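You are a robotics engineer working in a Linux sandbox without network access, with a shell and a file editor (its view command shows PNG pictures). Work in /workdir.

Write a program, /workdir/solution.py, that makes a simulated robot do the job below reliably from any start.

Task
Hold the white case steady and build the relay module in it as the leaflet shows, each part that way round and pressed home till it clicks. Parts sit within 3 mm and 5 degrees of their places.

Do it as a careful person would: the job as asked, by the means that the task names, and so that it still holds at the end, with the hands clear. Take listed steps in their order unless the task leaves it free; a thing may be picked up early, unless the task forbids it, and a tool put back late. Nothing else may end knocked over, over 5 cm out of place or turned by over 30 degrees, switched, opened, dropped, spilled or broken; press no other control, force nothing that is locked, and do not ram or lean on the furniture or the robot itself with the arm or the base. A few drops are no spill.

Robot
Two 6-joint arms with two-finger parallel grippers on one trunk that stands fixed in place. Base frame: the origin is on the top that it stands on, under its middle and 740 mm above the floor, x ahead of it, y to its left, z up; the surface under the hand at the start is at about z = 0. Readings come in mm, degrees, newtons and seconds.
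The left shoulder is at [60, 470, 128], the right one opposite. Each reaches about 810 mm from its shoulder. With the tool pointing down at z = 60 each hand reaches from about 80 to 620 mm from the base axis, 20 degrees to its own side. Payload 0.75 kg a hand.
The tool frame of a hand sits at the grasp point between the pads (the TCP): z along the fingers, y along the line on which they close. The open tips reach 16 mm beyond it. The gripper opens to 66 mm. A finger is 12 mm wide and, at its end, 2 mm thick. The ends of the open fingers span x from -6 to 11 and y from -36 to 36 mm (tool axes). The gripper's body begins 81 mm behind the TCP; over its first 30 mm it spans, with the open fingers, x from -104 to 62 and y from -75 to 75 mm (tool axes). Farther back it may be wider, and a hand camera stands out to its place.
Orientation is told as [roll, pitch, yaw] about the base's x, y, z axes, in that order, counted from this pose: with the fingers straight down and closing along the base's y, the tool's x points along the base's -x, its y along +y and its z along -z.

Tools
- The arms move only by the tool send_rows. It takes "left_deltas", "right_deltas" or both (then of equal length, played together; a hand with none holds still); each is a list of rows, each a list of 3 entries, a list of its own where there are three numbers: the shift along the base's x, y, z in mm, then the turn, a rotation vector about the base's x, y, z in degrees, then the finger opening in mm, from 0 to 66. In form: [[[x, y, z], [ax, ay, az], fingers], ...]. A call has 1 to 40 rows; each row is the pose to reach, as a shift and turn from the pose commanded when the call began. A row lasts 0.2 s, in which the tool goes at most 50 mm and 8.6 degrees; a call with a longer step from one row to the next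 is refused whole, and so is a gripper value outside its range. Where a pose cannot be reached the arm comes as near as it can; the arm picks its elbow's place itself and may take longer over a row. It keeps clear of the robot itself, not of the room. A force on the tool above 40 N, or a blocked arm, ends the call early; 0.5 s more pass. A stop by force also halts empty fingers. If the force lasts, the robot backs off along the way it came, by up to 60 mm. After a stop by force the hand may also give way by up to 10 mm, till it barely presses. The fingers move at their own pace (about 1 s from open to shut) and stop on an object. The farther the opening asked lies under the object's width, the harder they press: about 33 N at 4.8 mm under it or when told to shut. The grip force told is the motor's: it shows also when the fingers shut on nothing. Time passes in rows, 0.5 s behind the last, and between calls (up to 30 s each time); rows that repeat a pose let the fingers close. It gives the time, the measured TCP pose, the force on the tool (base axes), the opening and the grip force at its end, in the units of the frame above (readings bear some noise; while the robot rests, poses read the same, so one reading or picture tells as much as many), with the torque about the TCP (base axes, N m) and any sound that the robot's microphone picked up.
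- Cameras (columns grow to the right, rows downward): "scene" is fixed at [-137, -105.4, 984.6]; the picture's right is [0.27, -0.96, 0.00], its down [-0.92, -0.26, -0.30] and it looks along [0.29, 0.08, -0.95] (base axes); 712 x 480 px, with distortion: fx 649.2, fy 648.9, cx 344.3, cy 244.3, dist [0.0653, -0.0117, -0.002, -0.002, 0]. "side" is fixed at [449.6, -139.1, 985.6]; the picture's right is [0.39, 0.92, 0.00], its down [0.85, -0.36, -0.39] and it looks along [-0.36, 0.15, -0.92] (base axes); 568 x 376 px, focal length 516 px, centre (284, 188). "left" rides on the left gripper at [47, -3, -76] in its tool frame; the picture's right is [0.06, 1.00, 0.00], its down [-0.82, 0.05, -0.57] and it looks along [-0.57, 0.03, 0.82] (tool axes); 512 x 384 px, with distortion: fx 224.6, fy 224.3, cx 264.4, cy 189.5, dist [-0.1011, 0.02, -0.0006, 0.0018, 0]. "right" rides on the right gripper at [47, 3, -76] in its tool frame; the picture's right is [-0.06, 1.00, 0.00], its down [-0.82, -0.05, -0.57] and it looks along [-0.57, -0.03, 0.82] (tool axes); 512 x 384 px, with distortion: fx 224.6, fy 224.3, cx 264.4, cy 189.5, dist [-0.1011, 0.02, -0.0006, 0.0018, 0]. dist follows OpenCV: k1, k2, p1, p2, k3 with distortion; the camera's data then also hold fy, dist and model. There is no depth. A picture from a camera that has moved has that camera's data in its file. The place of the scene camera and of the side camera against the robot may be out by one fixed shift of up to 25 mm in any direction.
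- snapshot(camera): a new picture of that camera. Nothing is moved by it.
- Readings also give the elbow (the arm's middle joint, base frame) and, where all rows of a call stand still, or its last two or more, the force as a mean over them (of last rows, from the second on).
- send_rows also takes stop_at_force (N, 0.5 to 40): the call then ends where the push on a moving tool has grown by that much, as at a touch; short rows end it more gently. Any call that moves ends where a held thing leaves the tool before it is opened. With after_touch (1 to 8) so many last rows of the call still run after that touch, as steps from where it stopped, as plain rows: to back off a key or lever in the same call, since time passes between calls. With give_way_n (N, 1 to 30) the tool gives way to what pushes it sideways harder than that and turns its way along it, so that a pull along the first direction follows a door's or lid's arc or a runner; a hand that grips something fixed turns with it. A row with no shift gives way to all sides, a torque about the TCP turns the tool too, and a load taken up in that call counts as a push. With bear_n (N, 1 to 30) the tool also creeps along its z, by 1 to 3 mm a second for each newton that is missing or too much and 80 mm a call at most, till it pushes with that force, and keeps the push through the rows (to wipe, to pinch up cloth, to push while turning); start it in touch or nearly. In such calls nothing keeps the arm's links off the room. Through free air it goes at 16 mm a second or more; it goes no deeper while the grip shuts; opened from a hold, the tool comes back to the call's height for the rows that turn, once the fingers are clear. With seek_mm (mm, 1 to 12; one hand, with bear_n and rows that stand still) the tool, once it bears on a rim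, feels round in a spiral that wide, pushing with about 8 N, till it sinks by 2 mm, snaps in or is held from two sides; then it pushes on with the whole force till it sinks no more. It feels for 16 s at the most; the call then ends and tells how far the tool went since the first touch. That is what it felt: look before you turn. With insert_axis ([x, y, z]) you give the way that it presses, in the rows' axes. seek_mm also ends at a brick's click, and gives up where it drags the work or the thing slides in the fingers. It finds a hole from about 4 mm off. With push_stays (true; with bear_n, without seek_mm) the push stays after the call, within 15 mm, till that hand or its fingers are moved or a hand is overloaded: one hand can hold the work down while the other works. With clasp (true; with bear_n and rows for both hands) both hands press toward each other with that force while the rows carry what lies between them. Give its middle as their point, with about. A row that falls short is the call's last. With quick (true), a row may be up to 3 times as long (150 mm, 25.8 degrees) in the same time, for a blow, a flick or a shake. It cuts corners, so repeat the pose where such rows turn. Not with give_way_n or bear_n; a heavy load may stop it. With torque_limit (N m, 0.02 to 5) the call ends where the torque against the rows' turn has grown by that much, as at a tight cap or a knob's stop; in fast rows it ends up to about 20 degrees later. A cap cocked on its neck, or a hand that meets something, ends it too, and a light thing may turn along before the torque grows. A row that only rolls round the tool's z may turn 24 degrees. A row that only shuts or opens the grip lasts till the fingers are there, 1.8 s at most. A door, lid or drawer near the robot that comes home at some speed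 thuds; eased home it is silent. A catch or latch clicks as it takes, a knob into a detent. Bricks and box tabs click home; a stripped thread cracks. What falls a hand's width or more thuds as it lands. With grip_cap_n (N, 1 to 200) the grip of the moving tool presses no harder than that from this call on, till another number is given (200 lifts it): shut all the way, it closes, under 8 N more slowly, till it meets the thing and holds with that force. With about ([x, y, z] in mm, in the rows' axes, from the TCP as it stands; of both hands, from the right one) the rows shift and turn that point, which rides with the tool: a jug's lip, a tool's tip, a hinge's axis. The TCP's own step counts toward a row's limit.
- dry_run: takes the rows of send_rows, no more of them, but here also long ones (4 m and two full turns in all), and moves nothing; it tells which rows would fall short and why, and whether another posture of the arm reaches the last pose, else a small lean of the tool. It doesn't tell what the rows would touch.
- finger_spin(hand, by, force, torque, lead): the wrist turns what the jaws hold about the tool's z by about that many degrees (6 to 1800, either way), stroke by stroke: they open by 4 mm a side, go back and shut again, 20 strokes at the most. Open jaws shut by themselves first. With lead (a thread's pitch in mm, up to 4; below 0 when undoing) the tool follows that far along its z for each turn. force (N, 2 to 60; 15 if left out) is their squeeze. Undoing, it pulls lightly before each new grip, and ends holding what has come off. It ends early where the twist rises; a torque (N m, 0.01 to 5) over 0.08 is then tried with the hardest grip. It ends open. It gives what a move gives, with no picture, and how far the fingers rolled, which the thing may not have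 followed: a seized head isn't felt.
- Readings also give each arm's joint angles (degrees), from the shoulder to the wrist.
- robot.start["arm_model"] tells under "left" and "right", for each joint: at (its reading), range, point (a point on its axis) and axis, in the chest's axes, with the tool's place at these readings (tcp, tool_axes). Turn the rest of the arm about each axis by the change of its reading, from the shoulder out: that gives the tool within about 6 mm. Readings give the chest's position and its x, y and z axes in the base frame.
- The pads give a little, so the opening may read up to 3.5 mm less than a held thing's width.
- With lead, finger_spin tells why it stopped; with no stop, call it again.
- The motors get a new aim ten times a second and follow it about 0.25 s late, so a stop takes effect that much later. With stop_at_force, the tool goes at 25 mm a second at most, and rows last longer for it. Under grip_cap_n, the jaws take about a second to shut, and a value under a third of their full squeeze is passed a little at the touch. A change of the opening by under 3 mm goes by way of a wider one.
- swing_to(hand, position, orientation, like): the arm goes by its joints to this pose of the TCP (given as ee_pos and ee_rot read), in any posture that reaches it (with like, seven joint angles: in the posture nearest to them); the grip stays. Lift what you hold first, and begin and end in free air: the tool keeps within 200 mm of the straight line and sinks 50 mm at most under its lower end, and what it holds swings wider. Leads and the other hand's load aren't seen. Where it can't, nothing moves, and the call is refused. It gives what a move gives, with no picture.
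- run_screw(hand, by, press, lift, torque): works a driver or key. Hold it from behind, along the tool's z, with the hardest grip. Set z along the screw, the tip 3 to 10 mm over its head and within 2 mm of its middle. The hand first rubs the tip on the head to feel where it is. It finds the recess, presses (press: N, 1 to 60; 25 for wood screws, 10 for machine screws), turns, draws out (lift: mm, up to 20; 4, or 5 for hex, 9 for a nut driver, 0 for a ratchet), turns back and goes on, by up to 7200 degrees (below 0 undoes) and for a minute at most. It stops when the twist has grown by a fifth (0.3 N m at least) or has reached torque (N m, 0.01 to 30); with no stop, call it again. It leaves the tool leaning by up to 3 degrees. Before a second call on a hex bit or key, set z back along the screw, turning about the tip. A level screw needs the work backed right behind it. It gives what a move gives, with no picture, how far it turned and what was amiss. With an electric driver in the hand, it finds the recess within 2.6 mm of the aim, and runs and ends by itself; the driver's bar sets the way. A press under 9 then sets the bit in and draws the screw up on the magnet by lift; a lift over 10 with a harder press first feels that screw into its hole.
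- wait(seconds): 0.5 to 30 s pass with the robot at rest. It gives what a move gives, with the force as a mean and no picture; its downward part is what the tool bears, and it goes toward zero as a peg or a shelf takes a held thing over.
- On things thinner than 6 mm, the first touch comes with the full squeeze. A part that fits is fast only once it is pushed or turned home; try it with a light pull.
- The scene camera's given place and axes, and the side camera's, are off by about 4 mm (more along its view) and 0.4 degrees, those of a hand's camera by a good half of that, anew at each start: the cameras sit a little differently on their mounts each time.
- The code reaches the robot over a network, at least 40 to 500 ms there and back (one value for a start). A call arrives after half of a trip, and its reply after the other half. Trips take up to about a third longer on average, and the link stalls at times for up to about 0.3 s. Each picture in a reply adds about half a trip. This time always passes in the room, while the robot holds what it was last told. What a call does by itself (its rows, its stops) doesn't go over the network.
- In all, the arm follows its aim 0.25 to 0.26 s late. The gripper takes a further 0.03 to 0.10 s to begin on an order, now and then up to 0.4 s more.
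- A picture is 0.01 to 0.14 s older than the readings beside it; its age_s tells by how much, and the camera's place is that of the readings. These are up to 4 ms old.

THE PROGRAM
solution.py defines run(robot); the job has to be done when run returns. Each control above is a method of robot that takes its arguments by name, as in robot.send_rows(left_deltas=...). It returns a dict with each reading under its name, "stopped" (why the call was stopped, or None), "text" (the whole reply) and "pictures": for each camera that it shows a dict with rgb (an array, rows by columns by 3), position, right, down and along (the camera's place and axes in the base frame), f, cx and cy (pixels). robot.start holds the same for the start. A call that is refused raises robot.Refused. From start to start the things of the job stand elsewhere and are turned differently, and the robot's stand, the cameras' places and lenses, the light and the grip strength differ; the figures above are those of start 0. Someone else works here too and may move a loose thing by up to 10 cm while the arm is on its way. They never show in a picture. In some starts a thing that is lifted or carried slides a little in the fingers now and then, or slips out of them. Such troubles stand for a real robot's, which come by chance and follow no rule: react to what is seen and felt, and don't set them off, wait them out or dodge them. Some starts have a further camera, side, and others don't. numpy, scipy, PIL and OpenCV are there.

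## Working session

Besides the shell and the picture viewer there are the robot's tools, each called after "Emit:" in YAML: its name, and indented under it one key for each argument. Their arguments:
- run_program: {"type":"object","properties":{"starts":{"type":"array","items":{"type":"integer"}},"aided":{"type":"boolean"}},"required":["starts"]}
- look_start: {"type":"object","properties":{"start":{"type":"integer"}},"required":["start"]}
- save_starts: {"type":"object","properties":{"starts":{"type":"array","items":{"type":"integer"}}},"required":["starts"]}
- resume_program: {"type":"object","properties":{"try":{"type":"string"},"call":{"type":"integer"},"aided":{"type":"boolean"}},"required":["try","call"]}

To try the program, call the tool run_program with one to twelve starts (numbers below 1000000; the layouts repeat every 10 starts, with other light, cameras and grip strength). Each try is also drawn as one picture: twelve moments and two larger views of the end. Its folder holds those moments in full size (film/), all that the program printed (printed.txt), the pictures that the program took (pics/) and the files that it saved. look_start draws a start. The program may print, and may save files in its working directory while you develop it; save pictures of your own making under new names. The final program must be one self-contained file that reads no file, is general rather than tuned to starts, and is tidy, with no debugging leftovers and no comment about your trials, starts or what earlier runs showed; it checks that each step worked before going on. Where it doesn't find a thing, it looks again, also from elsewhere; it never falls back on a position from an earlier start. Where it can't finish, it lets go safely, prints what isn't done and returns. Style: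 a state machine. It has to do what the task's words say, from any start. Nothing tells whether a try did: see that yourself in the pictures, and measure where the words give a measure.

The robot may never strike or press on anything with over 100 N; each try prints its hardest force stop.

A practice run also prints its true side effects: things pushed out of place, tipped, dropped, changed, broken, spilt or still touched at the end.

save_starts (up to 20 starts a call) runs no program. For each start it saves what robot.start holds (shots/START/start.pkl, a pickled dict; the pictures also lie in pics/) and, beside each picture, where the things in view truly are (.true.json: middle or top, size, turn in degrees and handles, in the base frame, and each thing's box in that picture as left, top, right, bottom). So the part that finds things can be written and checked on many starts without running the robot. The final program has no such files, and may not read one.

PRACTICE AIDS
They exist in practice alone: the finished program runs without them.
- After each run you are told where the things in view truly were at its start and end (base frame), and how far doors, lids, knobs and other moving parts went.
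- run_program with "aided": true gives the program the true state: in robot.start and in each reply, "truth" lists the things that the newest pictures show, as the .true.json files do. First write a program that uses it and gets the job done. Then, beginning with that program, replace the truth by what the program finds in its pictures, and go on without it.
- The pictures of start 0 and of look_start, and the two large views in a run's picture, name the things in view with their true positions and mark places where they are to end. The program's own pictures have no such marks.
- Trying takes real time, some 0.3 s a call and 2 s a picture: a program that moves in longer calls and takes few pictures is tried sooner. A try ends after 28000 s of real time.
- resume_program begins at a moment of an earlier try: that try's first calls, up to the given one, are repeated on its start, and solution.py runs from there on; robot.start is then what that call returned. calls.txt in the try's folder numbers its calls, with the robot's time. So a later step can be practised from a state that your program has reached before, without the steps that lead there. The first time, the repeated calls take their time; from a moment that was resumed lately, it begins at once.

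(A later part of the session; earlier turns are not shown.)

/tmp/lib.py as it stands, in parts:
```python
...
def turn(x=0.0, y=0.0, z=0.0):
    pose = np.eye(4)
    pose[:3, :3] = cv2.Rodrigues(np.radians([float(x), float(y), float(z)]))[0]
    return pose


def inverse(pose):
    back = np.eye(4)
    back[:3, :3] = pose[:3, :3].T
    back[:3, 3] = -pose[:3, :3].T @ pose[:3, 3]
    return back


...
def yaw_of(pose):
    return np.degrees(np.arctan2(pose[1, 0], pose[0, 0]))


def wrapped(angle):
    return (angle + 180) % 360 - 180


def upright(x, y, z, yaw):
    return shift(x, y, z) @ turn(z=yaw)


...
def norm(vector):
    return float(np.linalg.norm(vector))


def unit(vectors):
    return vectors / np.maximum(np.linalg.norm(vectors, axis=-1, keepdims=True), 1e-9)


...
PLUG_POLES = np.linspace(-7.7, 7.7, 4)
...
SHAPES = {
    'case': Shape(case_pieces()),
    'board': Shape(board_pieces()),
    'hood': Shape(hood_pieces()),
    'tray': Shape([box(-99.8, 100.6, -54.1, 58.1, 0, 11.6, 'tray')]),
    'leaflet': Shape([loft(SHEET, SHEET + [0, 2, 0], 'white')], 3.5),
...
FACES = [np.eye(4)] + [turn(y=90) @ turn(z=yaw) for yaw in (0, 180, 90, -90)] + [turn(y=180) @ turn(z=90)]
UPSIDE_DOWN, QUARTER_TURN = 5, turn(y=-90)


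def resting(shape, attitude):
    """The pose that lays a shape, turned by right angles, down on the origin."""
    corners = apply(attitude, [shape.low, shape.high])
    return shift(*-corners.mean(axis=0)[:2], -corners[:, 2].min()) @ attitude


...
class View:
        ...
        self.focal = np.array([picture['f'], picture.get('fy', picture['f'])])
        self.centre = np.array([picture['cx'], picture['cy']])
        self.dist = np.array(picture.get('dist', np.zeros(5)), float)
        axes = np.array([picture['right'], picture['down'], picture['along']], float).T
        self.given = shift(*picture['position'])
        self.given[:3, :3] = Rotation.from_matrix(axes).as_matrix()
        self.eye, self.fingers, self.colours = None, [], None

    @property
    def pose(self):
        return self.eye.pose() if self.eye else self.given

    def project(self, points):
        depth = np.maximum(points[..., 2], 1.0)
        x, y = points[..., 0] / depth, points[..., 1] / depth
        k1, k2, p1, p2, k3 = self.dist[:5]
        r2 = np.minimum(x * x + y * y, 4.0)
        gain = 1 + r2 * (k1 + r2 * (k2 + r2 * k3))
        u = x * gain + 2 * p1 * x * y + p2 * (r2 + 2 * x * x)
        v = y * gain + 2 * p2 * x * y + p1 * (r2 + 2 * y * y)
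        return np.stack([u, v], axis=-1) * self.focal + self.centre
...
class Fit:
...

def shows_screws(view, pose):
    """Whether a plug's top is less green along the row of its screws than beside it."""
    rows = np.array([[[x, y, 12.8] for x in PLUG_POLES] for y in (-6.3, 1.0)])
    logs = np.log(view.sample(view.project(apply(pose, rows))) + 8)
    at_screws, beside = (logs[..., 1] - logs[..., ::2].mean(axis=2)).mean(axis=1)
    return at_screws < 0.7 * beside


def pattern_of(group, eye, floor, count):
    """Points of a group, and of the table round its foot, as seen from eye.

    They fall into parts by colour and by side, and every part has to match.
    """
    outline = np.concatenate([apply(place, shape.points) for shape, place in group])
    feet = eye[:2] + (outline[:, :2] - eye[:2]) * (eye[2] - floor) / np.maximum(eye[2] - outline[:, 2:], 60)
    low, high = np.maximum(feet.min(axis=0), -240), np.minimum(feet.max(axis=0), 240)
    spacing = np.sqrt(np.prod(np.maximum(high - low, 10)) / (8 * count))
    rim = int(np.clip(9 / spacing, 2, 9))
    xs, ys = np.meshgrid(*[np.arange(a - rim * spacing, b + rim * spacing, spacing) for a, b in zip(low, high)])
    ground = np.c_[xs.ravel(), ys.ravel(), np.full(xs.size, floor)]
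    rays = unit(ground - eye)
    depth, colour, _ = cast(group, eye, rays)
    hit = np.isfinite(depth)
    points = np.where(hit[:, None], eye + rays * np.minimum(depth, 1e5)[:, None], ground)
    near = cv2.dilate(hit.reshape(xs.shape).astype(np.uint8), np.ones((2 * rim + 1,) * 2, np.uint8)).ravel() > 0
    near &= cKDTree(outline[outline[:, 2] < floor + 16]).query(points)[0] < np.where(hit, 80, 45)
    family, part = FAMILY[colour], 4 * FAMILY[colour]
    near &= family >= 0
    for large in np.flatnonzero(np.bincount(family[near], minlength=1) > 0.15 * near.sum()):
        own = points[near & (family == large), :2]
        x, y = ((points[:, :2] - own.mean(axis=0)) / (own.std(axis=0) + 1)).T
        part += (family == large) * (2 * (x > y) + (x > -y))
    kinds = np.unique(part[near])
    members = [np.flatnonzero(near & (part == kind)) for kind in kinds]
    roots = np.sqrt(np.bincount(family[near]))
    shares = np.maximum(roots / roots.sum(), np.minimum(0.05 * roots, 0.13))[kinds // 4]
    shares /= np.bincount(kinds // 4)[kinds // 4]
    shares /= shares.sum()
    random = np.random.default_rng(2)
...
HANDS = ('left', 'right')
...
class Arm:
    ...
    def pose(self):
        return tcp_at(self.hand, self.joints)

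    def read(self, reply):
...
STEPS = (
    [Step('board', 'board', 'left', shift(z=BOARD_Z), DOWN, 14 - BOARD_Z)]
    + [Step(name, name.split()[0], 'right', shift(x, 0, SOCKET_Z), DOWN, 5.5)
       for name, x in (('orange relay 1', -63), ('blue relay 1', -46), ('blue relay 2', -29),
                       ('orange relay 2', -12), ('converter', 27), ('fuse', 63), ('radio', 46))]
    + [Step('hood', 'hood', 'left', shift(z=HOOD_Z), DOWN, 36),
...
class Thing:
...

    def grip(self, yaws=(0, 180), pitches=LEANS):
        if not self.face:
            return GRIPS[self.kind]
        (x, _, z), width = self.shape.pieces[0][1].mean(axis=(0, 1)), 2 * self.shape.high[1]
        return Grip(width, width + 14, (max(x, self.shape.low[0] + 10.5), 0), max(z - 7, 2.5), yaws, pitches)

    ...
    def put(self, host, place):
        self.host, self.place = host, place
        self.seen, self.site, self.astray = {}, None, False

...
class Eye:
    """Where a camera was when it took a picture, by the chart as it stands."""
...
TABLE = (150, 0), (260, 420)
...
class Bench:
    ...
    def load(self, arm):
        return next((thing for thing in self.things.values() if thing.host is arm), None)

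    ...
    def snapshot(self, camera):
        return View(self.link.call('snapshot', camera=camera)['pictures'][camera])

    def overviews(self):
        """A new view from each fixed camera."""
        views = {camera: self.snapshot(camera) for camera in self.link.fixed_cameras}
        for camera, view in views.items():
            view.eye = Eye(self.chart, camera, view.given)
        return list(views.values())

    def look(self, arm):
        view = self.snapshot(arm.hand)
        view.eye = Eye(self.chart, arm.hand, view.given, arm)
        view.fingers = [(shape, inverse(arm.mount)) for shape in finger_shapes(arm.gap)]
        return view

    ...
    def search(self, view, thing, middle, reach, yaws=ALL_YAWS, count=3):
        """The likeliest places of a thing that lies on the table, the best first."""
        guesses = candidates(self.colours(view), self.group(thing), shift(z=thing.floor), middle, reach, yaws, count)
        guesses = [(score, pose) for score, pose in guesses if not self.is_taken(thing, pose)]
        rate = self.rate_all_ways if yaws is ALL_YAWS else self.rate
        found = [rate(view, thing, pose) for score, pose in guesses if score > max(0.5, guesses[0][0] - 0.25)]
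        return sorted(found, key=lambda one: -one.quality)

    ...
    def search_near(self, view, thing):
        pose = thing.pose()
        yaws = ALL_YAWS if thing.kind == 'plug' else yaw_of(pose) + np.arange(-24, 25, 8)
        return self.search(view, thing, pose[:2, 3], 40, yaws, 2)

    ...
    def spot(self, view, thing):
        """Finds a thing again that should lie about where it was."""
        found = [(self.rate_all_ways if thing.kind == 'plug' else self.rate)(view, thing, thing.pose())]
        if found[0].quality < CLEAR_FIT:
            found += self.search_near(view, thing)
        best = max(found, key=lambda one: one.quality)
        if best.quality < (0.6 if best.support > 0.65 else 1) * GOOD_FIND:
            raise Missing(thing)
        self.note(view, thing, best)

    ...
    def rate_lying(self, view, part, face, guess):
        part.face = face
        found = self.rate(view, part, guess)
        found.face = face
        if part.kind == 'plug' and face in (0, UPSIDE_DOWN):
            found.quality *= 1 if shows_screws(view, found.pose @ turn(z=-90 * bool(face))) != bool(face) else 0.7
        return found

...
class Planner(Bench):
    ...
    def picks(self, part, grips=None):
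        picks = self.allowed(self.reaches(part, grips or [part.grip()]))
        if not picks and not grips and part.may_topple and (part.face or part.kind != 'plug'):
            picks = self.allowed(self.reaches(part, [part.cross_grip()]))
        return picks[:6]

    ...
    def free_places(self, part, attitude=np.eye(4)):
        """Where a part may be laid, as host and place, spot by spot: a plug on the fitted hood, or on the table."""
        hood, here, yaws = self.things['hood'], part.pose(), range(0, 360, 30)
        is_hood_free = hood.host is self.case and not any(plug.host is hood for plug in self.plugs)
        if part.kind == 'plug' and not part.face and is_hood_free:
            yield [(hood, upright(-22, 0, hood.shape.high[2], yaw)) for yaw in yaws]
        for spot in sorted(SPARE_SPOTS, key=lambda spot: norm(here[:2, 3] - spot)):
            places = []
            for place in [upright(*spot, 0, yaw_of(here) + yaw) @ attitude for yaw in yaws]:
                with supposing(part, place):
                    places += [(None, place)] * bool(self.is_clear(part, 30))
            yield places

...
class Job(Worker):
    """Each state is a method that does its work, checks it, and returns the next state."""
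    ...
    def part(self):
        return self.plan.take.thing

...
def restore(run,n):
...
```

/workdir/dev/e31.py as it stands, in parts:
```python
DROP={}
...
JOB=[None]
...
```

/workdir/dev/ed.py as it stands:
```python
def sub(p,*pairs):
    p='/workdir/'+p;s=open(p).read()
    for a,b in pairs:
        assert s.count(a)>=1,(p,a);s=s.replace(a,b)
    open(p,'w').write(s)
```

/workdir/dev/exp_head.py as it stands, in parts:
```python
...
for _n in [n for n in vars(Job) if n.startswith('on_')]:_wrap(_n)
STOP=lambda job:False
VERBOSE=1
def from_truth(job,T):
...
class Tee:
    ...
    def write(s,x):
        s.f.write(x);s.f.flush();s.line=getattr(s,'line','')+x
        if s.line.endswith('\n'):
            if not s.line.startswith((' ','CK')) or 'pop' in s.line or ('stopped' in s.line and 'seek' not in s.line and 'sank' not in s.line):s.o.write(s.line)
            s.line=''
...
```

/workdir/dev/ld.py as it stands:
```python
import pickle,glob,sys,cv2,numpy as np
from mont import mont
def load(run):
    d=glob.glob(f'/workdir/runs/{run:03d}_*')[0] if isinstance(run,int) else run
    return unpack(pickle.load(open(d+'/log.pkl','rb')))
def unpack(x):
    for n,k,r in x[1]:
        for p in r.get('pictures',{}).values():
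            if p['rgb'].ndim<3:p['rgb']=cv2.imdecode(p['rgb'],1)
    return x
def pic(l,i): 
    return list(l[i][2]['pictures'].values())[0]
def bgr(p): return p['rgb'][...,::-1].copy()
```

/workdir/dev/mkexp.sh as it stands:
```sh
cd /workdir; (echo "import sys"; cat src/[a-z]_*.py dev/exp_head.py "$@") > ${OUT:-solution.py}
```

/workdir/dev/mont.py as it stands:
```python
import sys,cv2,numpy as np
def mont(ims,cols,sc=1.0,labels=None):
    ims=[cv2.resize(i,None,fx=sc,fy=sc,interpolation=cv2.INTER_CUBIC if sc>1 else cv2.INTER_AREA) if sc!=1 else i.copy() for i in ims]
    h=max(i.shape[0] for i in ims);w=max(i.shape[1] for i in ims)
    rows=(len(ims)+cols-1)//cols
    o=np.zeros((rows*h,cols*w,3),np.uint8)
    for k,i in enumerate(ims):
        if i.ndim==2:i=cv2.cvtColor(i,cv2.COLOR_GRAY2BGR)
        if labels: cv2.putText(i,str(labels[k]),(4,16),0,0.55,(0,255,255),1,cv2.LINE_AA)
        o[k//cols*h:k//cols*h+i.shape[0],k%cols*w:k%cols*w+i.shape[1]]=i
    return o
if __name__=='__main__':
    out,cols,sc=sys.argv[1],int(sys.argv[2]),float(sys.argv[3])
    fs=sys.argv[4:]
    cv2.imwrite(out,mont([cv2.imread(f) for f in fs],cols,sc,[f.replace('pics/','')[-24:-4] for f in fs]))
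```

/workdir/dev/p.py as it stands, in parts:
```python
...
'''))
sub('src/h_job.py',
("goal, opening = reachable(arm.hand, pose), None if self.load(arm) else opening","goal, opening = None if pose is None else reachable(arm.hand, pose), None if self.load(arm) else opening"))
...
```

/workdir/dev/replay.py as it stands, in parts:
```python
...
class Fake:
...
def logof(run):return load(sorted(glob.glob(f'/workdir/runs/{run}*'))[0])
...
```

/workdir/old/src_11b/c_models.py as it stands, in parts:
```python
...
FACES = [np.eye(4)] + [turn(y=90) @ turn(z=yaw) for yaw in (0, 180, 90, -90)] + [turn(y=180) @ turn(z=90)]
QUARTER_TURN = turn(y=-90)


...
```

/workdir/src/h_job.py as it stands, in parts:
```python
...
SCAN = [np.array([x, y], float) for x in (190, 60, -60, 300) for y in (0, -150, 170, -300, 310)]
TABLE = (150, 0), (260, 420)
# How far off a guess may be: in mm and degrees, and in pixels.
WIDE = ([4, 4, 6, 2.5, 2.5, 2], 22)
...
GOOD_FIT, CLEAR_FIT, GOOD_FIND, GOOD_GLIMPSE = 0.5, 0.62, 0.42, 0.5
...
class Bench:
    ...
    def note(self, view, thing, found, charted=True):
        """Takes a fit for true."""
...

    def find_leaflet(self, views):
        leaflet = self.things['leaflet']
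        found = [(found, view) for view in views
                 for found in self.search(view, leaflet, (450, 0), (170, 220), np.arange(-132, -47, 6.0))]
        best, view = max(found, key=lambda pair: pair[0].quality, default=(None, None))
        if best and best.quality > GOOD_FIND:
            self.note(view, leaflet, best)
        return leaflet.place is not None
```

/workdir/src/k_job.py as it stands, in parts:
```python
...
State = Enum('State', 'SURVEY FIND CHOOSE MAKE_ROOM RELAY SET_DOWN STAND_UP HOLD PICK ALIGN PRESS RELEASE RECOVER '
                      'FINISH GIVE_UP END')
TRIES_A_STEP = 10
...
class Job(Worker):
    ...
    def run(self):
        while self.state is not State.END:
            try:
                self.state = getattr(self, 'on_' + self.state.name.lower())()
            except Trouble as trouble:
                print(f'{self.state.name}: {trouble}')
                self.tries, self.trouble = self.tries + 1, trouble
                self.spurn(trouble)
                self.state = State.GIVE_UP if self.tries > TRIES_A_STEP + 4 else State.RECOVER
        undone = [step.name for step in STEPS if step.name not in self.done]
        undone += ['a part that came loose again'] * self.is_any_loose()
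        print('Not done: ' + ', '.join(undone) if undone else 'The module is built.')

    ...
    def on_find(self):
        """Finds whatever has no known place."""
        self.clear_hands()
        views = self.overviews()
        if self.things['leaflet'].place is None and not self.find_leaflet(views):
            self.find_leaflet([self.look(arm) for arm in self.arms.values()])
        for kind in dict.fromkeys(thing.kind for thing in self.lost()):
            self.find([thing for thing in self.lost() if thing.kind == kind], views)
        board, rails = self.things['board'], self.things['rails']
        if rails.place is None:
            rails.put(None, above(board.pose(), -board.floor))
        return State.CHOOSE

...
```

```bash
cd /workdir; python - <<'E'
import sys;sys.path.insert(0,'dev')
from ed import sub
sub('src/d_wsearch.py',("""    low, high = np.maximum(feet.min(axis=0), -240), np.minimum(feet.max(axis=0), 240)
""","""    low, high = np.clip([feet.min(axis=0), feet.max(axis=0)], -240, 240)
"""),("""    near &= family >= 0
""","""    near &= family >= 0
    if not near.any():
        return np.zeros((0, 3)), np.zeros(0, int), np.zeros((0, 0)), np.zeros(0)
"""))
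E
OUT=/tmp/lib.py sh dev/mkexp.sh; cd dev; cat > q.py <<'E'
import glob,json,os,numpy as np,re
seen={}
for run in sorted(glob.glob('/workdir/runs/*')):
    st=int(run.split('start')[-1])
    for cam in('scene','side'):
        f=sorted(glob.glob(run+f'/pics/*{cam}.json'))
        if f:seen.setdefault(st,{})[cam]=np.round(json.load(open(f[0]))['position']).astype(int).tolist()
for st in sorted(seen):print(st,seen[st]) if seen[st].get('scene',[0,0,999])[2]<900 else 0
print(len(seen),sum('side' in v for v in seen.values()),sorted(v['side'][2] for v in seen.values() if 'side' in v))
E
timeout 100 python q.py; ls ../runs/056_start92/pics | head -5; df -h /workdir | tail -1
```

```text
8 {'scene': [-520, 454, 417], 'side': [-84, -196, 963]}
22 {'scene': [-376, -497, 634], 'side': [427, -795, 436]}
32 {'scene': [-480, -370, 614], 'side': [590, -708, 475]}
33 {'scene': [-351, -566, 506], 'side': [492, -709, 505]}
51 {'scene': [-434, -640, 413], 'side': [-142, 2, 1008]}
54 {'scene': [-491, -496, 397], 'side': [376, -767, 318]}
56 {'scene': [-166, -375, 851], 'side': [-647, -739, 651]}
62 {'scene': [-451, -338, 679], 'side': [333, -848, 312]}
67 {'scene': [-529, -358, 399], 'side': [538, -644, 398]}
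69 {'scene': [-335, -518, 580], 'side': [469, -749, 326]}
85 {'scene': [446, -796, 313], 'side': [-294, -1213, 1146]}
87 {'scene': [-443, -427, 493], 'side': [-988, -852, 785]}
92 {'scene': [-485, -553, 302], 'side': [413, -775, 503]}
75 75 [298, 300, 303, 304, 304, 312, 318, 321, 323, 326, 331, 332, 337, 341, 349, 349, 359, 366, 376, 380, 381, 385, 398, 398, 400, 401, 403, 409, 416, 418, 419, 420, 421, 422, 426, 428, 436, 438, 445, 452, 455, 457, 460, 463, 466, 471, 471, 472, 473, 474, 475, 475, 479, 484, 488, 491, 495, 499, 503, 504, 505, 508, 523, 526, 651, 656, 750, 771, 778, 785, 963, 1008, 1022, 1146, 1309]
000_left.json
000_left.png
000_right.json
000_right.png
000_scene.json
/dev/vda        252G   11G   71G  14% /
```

Emit:
save_starts:
  starts: [1000,1001,1002,1003,1004,1005,1006,1007,1008,1009,1010,1011,1012,1013,1014,1015,1016,1017,1018,1019]

```text
shots/1000: start.pkl, pics/000_scene.true.json, pics/000_right.true.json, pics/000_left.true.json, pics/000_side.true.json
shots/1001: start.pkl, pics/000_scene.true.json, pics/000_right.true.json, pics/000_left.true.json, pics/000_side.true.json
shots/1002: start.pkl, pics/000_scene.true.json, pics/000_right.true.json, pics/000_left.true.json, pics/000_side.true.json
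shots/1003: start.pkl, pics/000_scene.true.json, pics/000_right.true.json, pics/000_left.true.json, pics/000_side.true.json
shots/1004: start.pkl, pics/000_scene.true.json, pics/000_right.true.json, pics/000_left.true.json, pics/000_side.true.json
shots/1005: start.pkl, pics/000_scene.true.json, pics/000_right.true.json, pics/000_left.true.json, pics/000_side.true.json
shots/1006: start.pkl, pics/000_scene.true.json, pics/000_right.true.json, pics/000_left.true.json, pics/000_side.true.json
shots/1007: start.pkl, pics/000_scene.true.json, pics/000_right.true.json, pics/000_left.true.json, pics/000_side.true.json
shots/1008: start.pkl, pics/000_scene.true.json, pics/000_right.true.json, pics/000_left.true.json, pics/000_side.true.json
shots/1009: start.pkl, pics/000_scene.true.json, pics/000_right.true.json, pics/000_left.true.json, pics/000_side.true.json
shots/1010: start.pkl, pics/000_scene.true.json, pics/000_right.true.json, pics/000_left.true.json, pics/000_side.true.json
shots/1011: start.pkl, pics/000_scene.true.json, pics/000_right.true.json, pics/000_left.true.json, pics/000_side.true.json
shots/1012: start.pkl, pics/000_scene.true.json, pics/000_right.true.json, pics/000_left.true.json, pics/000_side.true.json
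shots/1013: start.pkl, pics/000_scene.true.json, pics/000_right.true.json, pics/000_left.true.json, pics/000_side.true.json
shots/1014: start.pkl, pics/000_scene.true.json, pics/000_right.true.json, pics/000_left.true.json, pics/000_side.true.json
shots/1015: start.pkl, pics/000_scene.true.json, pics/000_right.true.json, pics/000_left.true.json, pics/000_side.true.json
shots/1016: start.pkl, pics/000_scene.true.json, pics/000_right.true.json, pics/000_left.true.json, pics/000_side.true.json
shots/1017: start.pkl, pics/000_scene.true.json, pics/000_right.true.json, pics/000_left.true.json, pics/000_side.true.json
shots/1018: start.pkl, pics/000_scene.true.json, pics/000_right.true.json, pics/000_left.true.json, pics/000_side.true.json
shots/1019: start.pkl, pics/000_scene.true.json, pics/000_right.true.json, pics/000_left.true.json, pics/000_side.true.json
```

```bash
cd /workdir; python - <<'E'
import sys;sys.path.insert(0,'dev')
from ed import sub
sub('src/d_wsearch.py',('''def shows_screws(view, pose):
    """Whether a plug's top is less green along the row of its screws than beside it."""
    rows = np.array([[[x, y, 12.8] for x in PLUG_POLES] for y in (-6.3, 1.0)])
''','''def is_wrong_side_up(view, pose):
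    """Whether a plug's screws, which are less green than the rest, show on the wrong side of this pose."""
    facing = unit(inverse(pose)[:3, 3])[2]
    rows = np.array([[[x, y, 12.8 * (facing > 0)] for x in PLUG_POLES] for y in (-6.3, 1.0)])
'''),("    return at_screws < 0.7 * beside\n","    return abs(facing) > 0.3 and (at_screws < 0.7 * beside) != (facing > 0)\n"))
sub('src/h_job.py',("""        if part.kind == 'plug' and face in (0, UPSIDE_DOWN):
            found.quality *= 1 if shows_screws(view, found.pose @ turn(z=-90 * bool(face))) != bool(face) else 0.7
""","""        if part.kind == 'plug' and is_wrong_side_up(view, found.pose @ resting(SHAPES['plug'], FACES[face])):
            found.quality *= 0.7
"""),("""        found = [(self.rate_all_ways if thing.kind == 'plug' else self.rate)(view, thing, thing.pose())]
""","""        found = [(self.rate_all_ways if thing.is_squarish else self.rate)(view, thing, thing.pose())]
"""),("ALL_YAWS if thing.kind == 'plug' else yaw_of","ALL_YAWS if thing.is_squarish else yaw_of"))
sub('src/g_things.py',("""    def grip(self, yaws""","""    @property
    def is_squarish(self):
        return self.kind == 'plug' and not self.face

    def grip(self, yaws"""))
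sub('src/i_plan.py',("part.may_topple and (part.face or part.kind != 'plug'):","part.may_topple and not part.is_squarish:"),("if part.kind == 'plug' and not part.face and is_hood_free:","if part.is_squarish and is_hood_free:"))
sub('src/c_models.py',("UPSIDE_DOWN, QUARTER_TURN = 5, turn(y=-90)\n","QUARTER_TURN = turn(y=-90)\n"))
E
sed -i 's/is_squarish/is_upright_plug/g' src/*.py
OUT=/tmp/lib.py sh dev/mkexp.sh; cd dev; cat > q.py <<'E'
from replay import *
import replay,traceback
replay.VERBOSE=0
for st in eval(sys.argv[1]):
    s=pickle.load(open(f'/workdir/shots/{st}/start.pkl','rb'));replay.REC=r=Fake(s);job=Job(r);r.snapshot=lambda camera:s
    T={}
    for f in glob.glob(f'/workdir/shots/*{st%10}/pics/*.true.json'):
        for t in json.load(open(f))['things']:T[t['name'].split()[-1]]=t
    for v in job.overviews():
        out=[]
        try:
            lf=job.things['leaflet'];F=job.search(v, lf, (450, 0), (170, 220), np.arange(-132, -47, 6.0))
            out.append(f"leaf {F[0].quality:.2f} {(F[0].seen[:2,3]-T['leaflet']['centre'][:2]).round()} {wrapped(yaw_of(F[0].seen)-T['leaflet']['yaw']):.0f}" if F else 'leaf -')
            for k in('tray','case','board','hood','plug 1'):
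                F=job.search(v,job.things[k],*TABLE,count=4);out.append(f"{k[:2]} {F[0].quality:.2f}"+('' if k in('tray','plug 1') or norm(F[0].seen[:2,3]-T[k]['centre'][:2])<45 else '!') if F else k[:2]+' -')
        except Exception:out.append(traceback.format_exc(limit=-2))
        print(st,v.eye.source,v.given[:3,3].round(),*out,flush=True)
E
(timeout 570 python q.py "range(1000,1020,2)" > /tmp/a.txt 2>&1 &  timeout 570 python q.py "range(1001,1020,2)" > /tmp/b.txt 2>&1; wait); cat /tmp/a.txt /tmp/b.txt
```

```text
1000 scene [ -12.  -22. 1017.] leaf 0.75 [17.  8.] -0 tr 0.78 ca 0.61 bo 0.75 ho 0.63 pl 0.66
1000 side [-398. -596.  479.] leaf 0.72 [-28.  22.] 9 tr 0.80 ca 0.79 bo - ho 0.28! pl 0.83
1002 scene [ -98.   40. 1002.] leaf 0.80 [-24.   6.] -0 tr 0.82 ca 0.66 bo 0.71 ho 0.63 pl 0.76
1002 side [-556. -442.  339.] leaf 0.17 [ 35. -61.] 64 tr 0.77 ca 0.67 bo 0.41 ho 0.31! pl 0.73
1004 scene [-422. -471.  574.] leaf 0.81 [-9. 19.] 1 tr 0.82 ca 0.73 bo 0.41 ho 0.32! pl 0.82
1004 side [-134.   36.  977.] leaf 0.81 [-11.   7.] 0 tr 0.80 ca 0.66 bo 0.71 ho 0.66 pl 0.76
1006 scene [-102.   50.  972.] leaf 0.80 [-3. 21.] -0 tr 0.79 ca 0.61 bo 0.68 ho 0.52 pl 0.76
1006 side [-472. -510.  408.] leaf 0.30 [ 25. 105.] -9 tr 0.81 ca 0.77 bo 0.52 ho 0.34! pl 0.83
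1008 scene [-159.   55.  964.] leaf 0.27 [ -4. -21.] 8 tr 0.81 ca 0.56 bo 0.66 ho 0.54 pl 0.31
1008 side [ 566. -727.  297.] leaf 0.50 [  8. -26.] 1 tr 0.81 ca 0.74 bo 0.47 ho 0.21! pl 0.76
1010 scene [-195.    1.  965.] leaf 0.68 [-19.  -5.] -0 tr 0.84 ca 0.54 bo 0.71 ho 0.65 pl 0.77
1010 side [-432. -614.  366.] leaf 0.79 [-33.  -8.] -0 tr 0.79 ca 0.73 bo 0.45 ho 0.35! pl 0.83
1012 scene [-126.   59.  991.] leaf 0.72 [23. -6.] -0 tr 0.81 ca 0.65 bo 0.60 ho 0.62 pl 0.77
1012 side [-552. -438.  369.] leaf 0.81 [33.  8.] -1 tr 0.77 ca 0.64 bo 0.44 ho 0.46 pl 0.80
1014 scene [-108.  -46.  982.] leaf 0.88 [13. 18.] 0 tr 0.80 ca 0.64 bo 0.63 ho 0.59 pl 0.76
1014 side [-499. -466.  440.] leaf 0.63 [39. 12.] -1 tr 0.83 ca 0.58 bo 0.45 ho 0.42! pl 0.83
1016 scene [-385. -627.  303.] leaf 0.70 [  4. -12.] -0 tr 0.69 ca 0.77 bo 0.61 ho 0.23! pl 0.77
1016 side [ 517. -718.  303.] leaf 0.24 [-32. -74.] 12 tr 0.80 ca 0.80 bo 0.42 ho 0.70 pl 0.73
1018 scene [-527.  464.  414.] leaf 0.63 [27. 14.] -2 tr - ca 0.67 bo 0.38 ho 0.23! pl 0.79
1018 side [ -94.  -28. 1015.] leaf 0.18 [-206.  -90.] 2 tr 0.81 ca 0.65 bo 0.60 ho 0.56 pl 0.76
1001 scene [ -69. -287. 1380.] leaf 0.57 [-10.   8.] 1 tr 0.69 ca 0.60 bo 0.71 ho 0.64 pl 0.64
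1001 side [-453. -655.  428.] leaf 0.71 [ 0. 19.] 0 tr 0.76 ca 0.66 bo 0.40 ho 0.68 pl 0.82
1003 scene [-94.  -3. 973.] leaf 0.12 [-219. -235.] 25 tr 0.83 ca 0.63 bo 0.69 ho 0.82 pl 0.76
1003 side [ 370. -799.  349.] leaf 0.46 [-12. -31.] -1 tr 0.78 ca 0.66 bo 0.47! ho 0.60! pl 0.81
1005 scene [-200.   13.  970.] leaf 0.77 [  9. -12.] 0 tr 0.55 ca 0.11! bo 0.75 ho 0.64 pl 0.45
1005 side [ 142. -793.  522.] leaf 0.33 [ 12. -16.] 1 tr 0.79 ca 0.63 bo 0.57 ho 0.26! pl 0.83
1007 scene [-85. 101. 956.] leaf 0.73 [-17.  -5.] 0 tr 0.81 ca 0.63 bo 0.60 ho 0.76 pl 0.81
1007 side [-533. -342.  406.] leaf 0.62 [-9.  2.] 1 tr 0.81 ca 0.59 bo 0.40 ho 0.57 pl 0.78
1009 scene [-96.  58. 965.] leaf 0.79 [ 3. 15.] 0 tr 0.83 ca 0.65 bo 0.66 ho 0.66 pl 0.74
1009 side [-336. -633.  334.] leaf 0.84 [-4.  9.] 1 tr 0.46 ca 0.82 bo 0.36 ho 0.66 pl 0.75
1011 scene [-159. -251. 1004.] leaf 0.79 [ -1. -26.] -0 tr 0.81 ca 0.64 bo 0.67 ho 0.70 pl 0.70
1011 side [ 391. -878.  355.] leaf 0.44 [-14. -48.] -0 tr 0.79 ca 0.77 bo 0.57 ho 0.64 pl 0.80
1013 scene [ 608. -705.  314.] leaf 0.15 [-155.  -21.] 14 tr 0.79 ca 0.72 bo 0.41 ho 0.66 pl 0.61
1013 side [-159.  -33.  948.] leaf 0.80 [15. -4.] 1 tr 0.78 ca 0.65 bo 0.23 ho 0.69 pl 0.79
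1015 scene [  22. -132. 1055.] leaf 0.80 [1. 9.] -0 tr 0.69 ca 0.57 bo 0.74 ho 0.75 pl 0.70
1015 side [-306. -697. 1118.] leaf 0.00 [12. 22.] 0 tr 0.77 ca 0.72 bo - ho 0.81 pl 0.72
1017 scene [-103.  -21.  950.] leaf - tr 0.53 ca 0.08! bo 0.50 ho 0.39 pl -
1017 side [-543. -340.  387.] leaf 0.65 [ -5. -11.] 0 tr 0.81 ca 0.57 bo 0.45 ho 0.34! pl 0.82
1019 scene [ 329. -735.  511.] leaf 0.44 [ 12. -25.] 2 tr 0.84 ca 0.80 bo 0.44 ho 0.39! pl 0.82
1019 side [-158.  102.  937.] leaf 0.78 [ 5. 13.] 0 tr 0.80 ca 0.63 bo 0.64 ho 0.25! pl 0.70
```

```bash
cd /workdir/dev; cat > q.py <<'E'
from replay import *
import replay,traceback
replay.VERBOSE=0
for run in eval(sys.argv[1]):
    st=int(run[-2:]);T={}
    for f in glob.glob(f'/workdir/shots/*{st%10}/pics/*.true.json'):
        for t in json.load(open(f))['things']:T[t['name'].split()[-1]]=t
    s,l=logof(run);replay.REC=r=Fake(s);job=restore(run,6);out=[]
    for n,k,rep in l[:6]:
        if 'left_ee_pos' in rep:
            for a in job.arms.values():a.read(rep)
    for n,k,rep in l[:7]:
        if n!='snapshot':continue
        r.snapshot=lambda camera:rep;cam=k['camera']
        if cam in HANDS:v=job.look(job.arms[cam])
        else:v=job.snapshot(cam);v.eye=Eye(job.chart,cam,v.given)
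        lf=job.things['leaflet'];F=job.search(v, lf, (450, 0), (170, 220), np.arange(-132, -47, 6.0))
        out.append(f"{cam} {F[0].quality:.2f} {(F[0].seen[:2,3]-T['leaflet']['centre'][:2]).round()} {wrapped(yaw_of(F[0].seen)-T['leaflet']['yaw']):.0f}" if F else cam+' -')
    print(run,*out,flush=True)
E
(timeout 570 python q.py "['056_start9%d'%k for k in range(10)]" > /tmp/a.txt 2>&1 &  timeout 570 python q.py "['047_start8%d'%k for k in range(10)]" > /tmp/b.txt 2>&1; wait); cat /tmp/a.txt /tmp/b.txt
```

```text
056_start90 left 0.40 [-7. 19.] -6 right 0.35 [ 42. -66.] -19 scene 0.80 [ 2. -9.] 0
056_start91 left 0.42 [26. 64.] 13 right 0.83 [-3. 11.] 6 scene 0.85 [ 6. 19.] -0
056_start92 left 0.84 [  2. -32.] -0 right 0.64 [ 36. -24.] -6 scene 0.48 [54. 91.] -14
056_start93 left 0.70 [-1. 58.] 1 right 0.53 [-29. -17.] -6 scene 0.88 [11. 12.] 0
056_start94 left 0.80 [ -2. -23.] 1 right 0.50 [ -2. -16.] -8 scene 0.87 [-5. 13.] 0
056_start95 left 0.39 [14. 29.] 9 right 0.22 [ 44. -46.] -23 scene 0.84 [-11.  23.] 0
056_start96 left 0.78 [24.  4.] 6 right 0.56 [ -1. -63.] 0 scene 0.90 [7. 6.] -0
056_start97 left 0.35 [18. 13.] 4 right 0.53 [-4. -4.] -1 scene 0.89 [-11.   3.] 0
056_start98 left 0.51 [-6.  7.] 3 right 0.60 [22.  8.] -5 scene 0.81 [14. -6.] 1
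056_start99 left 0.89 [-5.  7.] 0 right 0.83 [-16. -12.] 1 scene 0.87 [ 6. -8.] 0
047_start80 left 0.45 [-7. 15.] -6 right 0.29 [ 46. -87.] -24 scene 0.79 [-10.   8.] -0
047_start81 left 0.29 [ 7. 41.] -1 right 0.70 [2. 7.] 8 scene 0.90 [-22.  -3.] -0
047_start82 left 0.85 [  3. -37.] -3 right 0.66 [ 35. -14.] -4 scene 0.85 [-10.  10.] -0
047_start83 left 0.75 [-0. 53.] 2 right 0.16 [-22. -35.] -1 scene 0.84 [ 15. -16.] 0
047_start84 left 0.53 [19. -0.] 11 right 0.17 [  3. -41.] -4 scene 0.85 [ -3. -15.] 0
047_start85 left 0.42 [29. 36.] 11 right 0.41 [ 37. -81.] -24 scene 0.48 [ 19. -41.] 1
047_start86 left 0.80 [26. -8.] 4 right 0.80 [  7. -22.] -3 scene 0.90 [ -8. -18.] 0
047_start87 left 0.87 [  4. -10.] 3 right 0.45 [-20. -13.] -3 scene 0.61 [-3.  7.] 2
047_start88 left 0.51 [-9.  6.] 2 right 0.61 [27. 12.] -4 scene 0.90 [13. 15.] 0
047_start89 left 0.75 [-9. 48.] -3 right 0.84 [-14.  -9.] 1 scene 0.82 [ 7. 17.] 0
```

```bash
cd /workdir; python - <<'E'
import sys;sys.path.insert(0,'dev')
from ed import sub
s=open('src/h_job.py').read();i=s.index('    def find_leaflet(')
s=s[:i]+'''    def find_leaflet(self, views):
        """The leaflet only has to be kept clear of: where no fixed camera shows it clearly, a rough fit will do."""
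        leaflet = self.things['leaflet']

        def best_in(view):
            return next(iter(self.search(view, leaflet, *BEHIND, np.arange(-132, -47, 6.0))), Fit(None))

        best, view = max(((best_in(view), view) for view in views), key=lambda pair: pair[0].quality)
        if best.quality > CLEAR_FIT:
            return self.note(view, leaflet, best)
        best = max([best] + [best_in(self.look(arm)) for arm in self.arms.values()], key=lambda one: one.quality)
        if best.quality > 0.3:
            leaflet.put(None, upright(*best.seen[:2, 3], 0, yaw_of(best.seen)))
'''
open('src/h_job.py','w').write(s)
sub('src/h_job.py',("TABLE = (150, 0), (260, 420)\n","TABLE, BEHIND = ((150, 0), (260, 420)), ((450, 0), (170, 220))  # middle and reach of a search\n"))
sub('src/k_job.py',("""        if self.things['leaflet'].place is None and not self.find_leaflet(views):
            self.find_leaflet([self.look(arm) for arm in self.arms.values()])
""","""        if self.things['leaflet'].place is None:
            self.find_leaflet(views)
"""),("""            except Trouble as trouble:
                print(f'{self.state.name}: {trouble}')
                self.tries, self.trouble = self.tries + 1, trouble
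                self.spurn(trouble)
                self.state = State.GIVE_UP if self.tries > TRIES_A_STEP + 4 else State.RECOVER
""","""            except Exception as trouble:  # no fault of any kind may leave the hands on the work
                print(f'{self.state.name}: {trouble}')
                self.tries, self.trouble = self.tries + 1, trouble
                self.spurn(trouble)
                last_resort = State.END if self.state is State.GIVE_UP else State.GIVE_UP
                self.state = last_resort if self.tries > TRIES_A_STEP + 4 else State.RECOVER
"""))
sub('dev/exp_head.py',("STOP=lambda job:False\n","""_spurn=Job.spurn
def spurn(job,t):
    if not isinstance(t,Trouble):print('FAULT '+traceback.format_exc(limit=-4).replace('\\n','\\n.'))
    _spurn(job,t)
Job.spurn=spurn
STOP=lambda job:False
"""))
E
cat > dev/e34.py <<'E'
def drops(r):
    rng=np.random.default_rng(int(r.start['left_ee_pos'][0]*10+r.start['right_ee_pos'][1]*-10))
    for k in [rng.choice([11,12,11,12,5,6,7])]:DROP[STEPS[k].name]=rng.uniform(60,130)
    print(DROP)
def main(r):
    job=JOB[0]=Job(r);drops(r)
    if int(r.start['left_ee_pos'][0])%2 or r.start['pictures']['scene']['position'][2]<700:job.link.fixed_cameras=['scene'];print('no side')
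    job.run()
E
grep -n "PICK: the right arm cannot" -B8 -A8 runs/056_start91/trace.txt | cut -c1-180 | head -70; grep -n "would not line up" -B28 runs/056_start95/trace.txt | cut -c1-180 | grep offset
```

```text
586-  ! 445 ['every row is in reach']
587-  ! 446 ['every row is in reach']
588-  plan 4 take 10 radio y180p-6 hold 10 y0p-50 x (-89.3, 0)
589-CK 446 (446) HOLD radio 719s
590-   rate 451 left case q 0.65 sup 0.89 at [113.  18.  -0.] -103 tilt 0.7
591-   see 453 case sup 0.82 n 289 [-0.2  0.4  0.8 -0.1 -0.3  0.1] tilt 0.7 z 0.3
592-CK 459 (459) PICK radio 733s
593-   rate 461 right radio q 0.79 sup 0.93 at [ 40. 132.  -1.] -113 tilt 2.2
594:PICK: the right arm cannot reach its goal
595-CK 461 (461) RECOVER radio 742s
596-CK 465 (465) CHOOSE radio 748s
597-  ! 466 ['left hand would fall short: row 1 (row 1: the arm would meet the other arm; short by 66.0 mm and 112.0 degrees; no clear posture reaches the last pose from here)']
598-  ! 467 ['every row is in reach']
599-  ! 468 ['every row is in reach']
600-  ! 469 ['every row is in reach']
601-  ! 470 ['every row is in reach']
602-  ! 471 ['every row is in reach']
--
734-CK 631 (631) HOLD radio 825s
735-   rate 636 left case q 0.61 sup 0.88 at [115.  17.  -1.] -102 tilt 0.6
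736-   rate 636 left case q 0.61 sup 0.89 at [115.  17.  -1.] -102 tilt 0.6
737-   rate 636 left case q 0.60 sup 0.88 at [115.  17.  -1.] -103 tilt 0.6
738-   see 638 case sup 0.83 n 282 [ 0.3  0.2  1.2 -0.1 -0.5  0. ] tilt 0.9 z 0.7
739-CK 643 (643) PICK radio 836s
740-   rate 645 right radio q 0.80 sup 0.93 at [ 40. 132.  -0.] -112 tilt 1.9
741-   see 647 radio sup 0.93 n 73 [ 1.5  0.5  1.5 -0.2 -0.5 -0.6] tilt 2.3 z 1.2
742:PICK: the right arm cannot reach its goal
743-CK 647 (647) RECOVER radio 847s
744-CK 651 (651) CHOOSE radio 852s
745-  ! 652 ['left hand would fall short: row 1 (row 1: the arm would meet the other arm; short by 76.0 mm and 134.0 degrees; no clear posture reaches the last pose from here; it d
746-  ! 653 ['left hand would fall short: row 1 (row 1: the arm would meet the other arm; short by 78.0 mm and 137.0 degrees; no clear posture reaches the last pose from here; it d
747-  ! 654 ['left hand would fall short: row 1 (row 1: the arm would meet the other arm; short by 78.0 mm and 137.0 degrees; no clear posture reaches the last pose from here; it d
748-  ! 655 ['left hand would fall short: row 1 (row 1: the arm would meet the other arm; short by 79.0 mm and 137.0 degrees; no clear posture reaches the last pose from here; it d
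749-  ! 656 ['left hand would fall short: row 1 (row 1: the arm would meet the other arm; short by 78.0 mm and 136.0 degrees; no clear posture reaches the last pose from here; it d
750-  ! 657 ['left hand would fall short: row 1 (row 1: the arm would meet the other arm; short by 78.0 mm and 136.0 degrees; no clear posture reaches the last pose from here; it d
592-  offset 505 14.8 [ 1.7  0.  -7.4] [ 0.9 -1.  -0.2] F [  0.7 -13.9   0. ] case [182.3  13.6   0.2] -109.1 [0.5 3.3 9. ]
595-  offset 509 12.2 [-2.9  0.   5.8] [-0.1  0.7 -0.1] F [ 0.3 11.1  0.9] case [182.5  13.6   0.3] -109.2 [0.6 3.2 8.8]
598-  offset 513 11.1 [ 0.   0.  -1.8] [-0.1 -0.1  0.3] F [-0.3 14.3 -2.6] case [182.4  13.6   0.4] -109.0 [1.1 2.7 9.2]
601-  offset 517 10.2 [ 2.   0.  -4.4] [-0.1 -0.5  0.5] F [-1.  13.9  2.7] case [182.5  13.6   0.2] -109.1 [1.6 3.7 8.5]
604-  offset 521 10.1 [ 1.6  0.  -4.3] [-0.1 -1.  -0.2] F [-1.1  3.2  1.8] case [182.6  13.7   0.7] -109.1 [1.5 1.9 8. ]
607-  offset 525 11.1 [-1.1  0.  -0.4] [-0.5 -0.   0.1] F [-0.1 15.3 -1.2] case [182.3  13.6   1. ] -109.0 [1.1 2.  8.7]
610-  offset 529 11.3 [ 0.8  0.  -1.2] [-0.6 -0.2 -0. ] F [  1.7 -10.4  -1.2] case [182.7  13.4   0.5] -109.0 [1.1 2.7 8.6]
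613-  offset 533 11.2 [ 0.7  0.  -1.8] [ 0.  -0.2  0.4] F [-0.9  6.8 -3. ] case [182.5  13.7   0.3] -108.9 [1.7 3.1 8.9]
```

```bash
cd /workdir && OUT=/tmp/lib.py sh dev/mkexp.sh && python -m py_compile /tmp/lib.py && wc -l src/*.py && cat dev/e31.py dev/e34.py dev/mkexp.sh dev/mkfinal.py
```

```text
    92 src/a_geom.py
   115 src/b_solid.py
   110 src/c_models.py
   203 src/d_view.py
   165 src/d_wsearch.py
   237 src/e_kin.py
   254 src/f_arm.py
   169 src/g_things.py
   106 src/g_world.py
   391 src/h_job.py
   321 src/i_plan.py
   232 src/j_work.py
   277 src/k_job.py
  2672 total
DROP={}
_send=Link.call
JOB=[None]
def call(link,control,**a):
    job=JOB[0]
    if control=='send_rows' and job and job.state is State.ALIGN and job.step.name in DROP:
        hand,d=job.step.hand,DROP[job.step.name];rows=a.get(hand+'_deltas');arm=link.arms[hand]
        if rows and job.load(arm):
            far=[k for k,x in enumerate(rows) if norm(x[0])>d]
            if far:
                a[hand+'_deltas']=rows=rows[:far[0]+4]
                for x in rows[far[0]:]:x[2]=66.
                del DROP[job.step.name];_send(link,control,**a)
                _send(link,'send_rows',**{hand+'_deltas':[[[0,0,0],[0,0,0],0]]})
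                arm.aim=arm.read_pose;arm.adrift=True;arm.opening=0.
                raise Blocked('dropped')
            DROP[job.step.name]=max(d-norm(rows[-1][0]),10)
    return _send(link,control,**a)
Link.call=call
_hunt=Bench.hunt
def hunt(job,parts,point):
    _hunt(job,parts,point);p=parts[0]
    T=[(t['name'][-8:],np.round(t['centre']),t['tilt'],t['foot_top_z']) for t in REC.log[-1][2].get('truth',[]) if p.kind in t['name'] and norm(np.array(t['centre'][:2])-point)<150]
    print('hunt',len(REC.log),p.name,point,None if p.place is None else (p.face,p.host and p.host.name,apply(p.pose(),p.shape.middle)),T)
Bench.hunt=hunt
_right=Planner.righting
def righting(job,part):
    t0=time.time();pick,place=_right(job,part);print('righting',part.name,part.face,pick.hand,f'{pick.score:.0f}',desc(pick.grasp),to_twist(place),f'{time.time()-t0:.0f}s');return pick,place
Planner.righting=righting
def drops(r):
    rng=np.random.default_rng(int(r.start['left_ee_pos'][0]*10))
    for k in [rng.choice([1,2,3,4]),*rng.choice([5,6,7,9],2,replace=False),rng.choice([10,11,12,13])]:DROP[STEPS[k].name]=rng.uniform(20,130)
    print(DROP)
def main(r):
    job=JOB[0]=Job(r);drops(r);job.run()
def drops(r):
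    rng=np.random.default_rng(int(r.start['left_ee_pos'][0]*10+r.start['right_ee_pos'][1]*-10))
    for k in [rng.choice([11,12,11,12,5,6,7])]:DROP[STEPS[k].name]=rng.uniform(60,130)
    print(DROP)
def main(r):
    job=JOB[0]=Job(r);drops(r)
    if int(r.start['left_ee_pos'][0])%2 or r.start['pictures']['scene']['position'][2]<700:job.link.fixed_cameras=['scene'];print('no side')
    job.run()
cd /workdir; (echo "import sys"; cat src/[a-z]_*.py dev/exp_head.py "$@") > ${OUT:-solution.py}
import glob,sys
parts=[open(p).read().strip('\n') for p in sorted(glob.glob('/workdir/src/[a-z]_*.py'))]
open(sys.argv[1] if len(sys.argv)>1 else '/workdir/solution.py','w').write('\n\n\n'.join(parts)+'\n')
```

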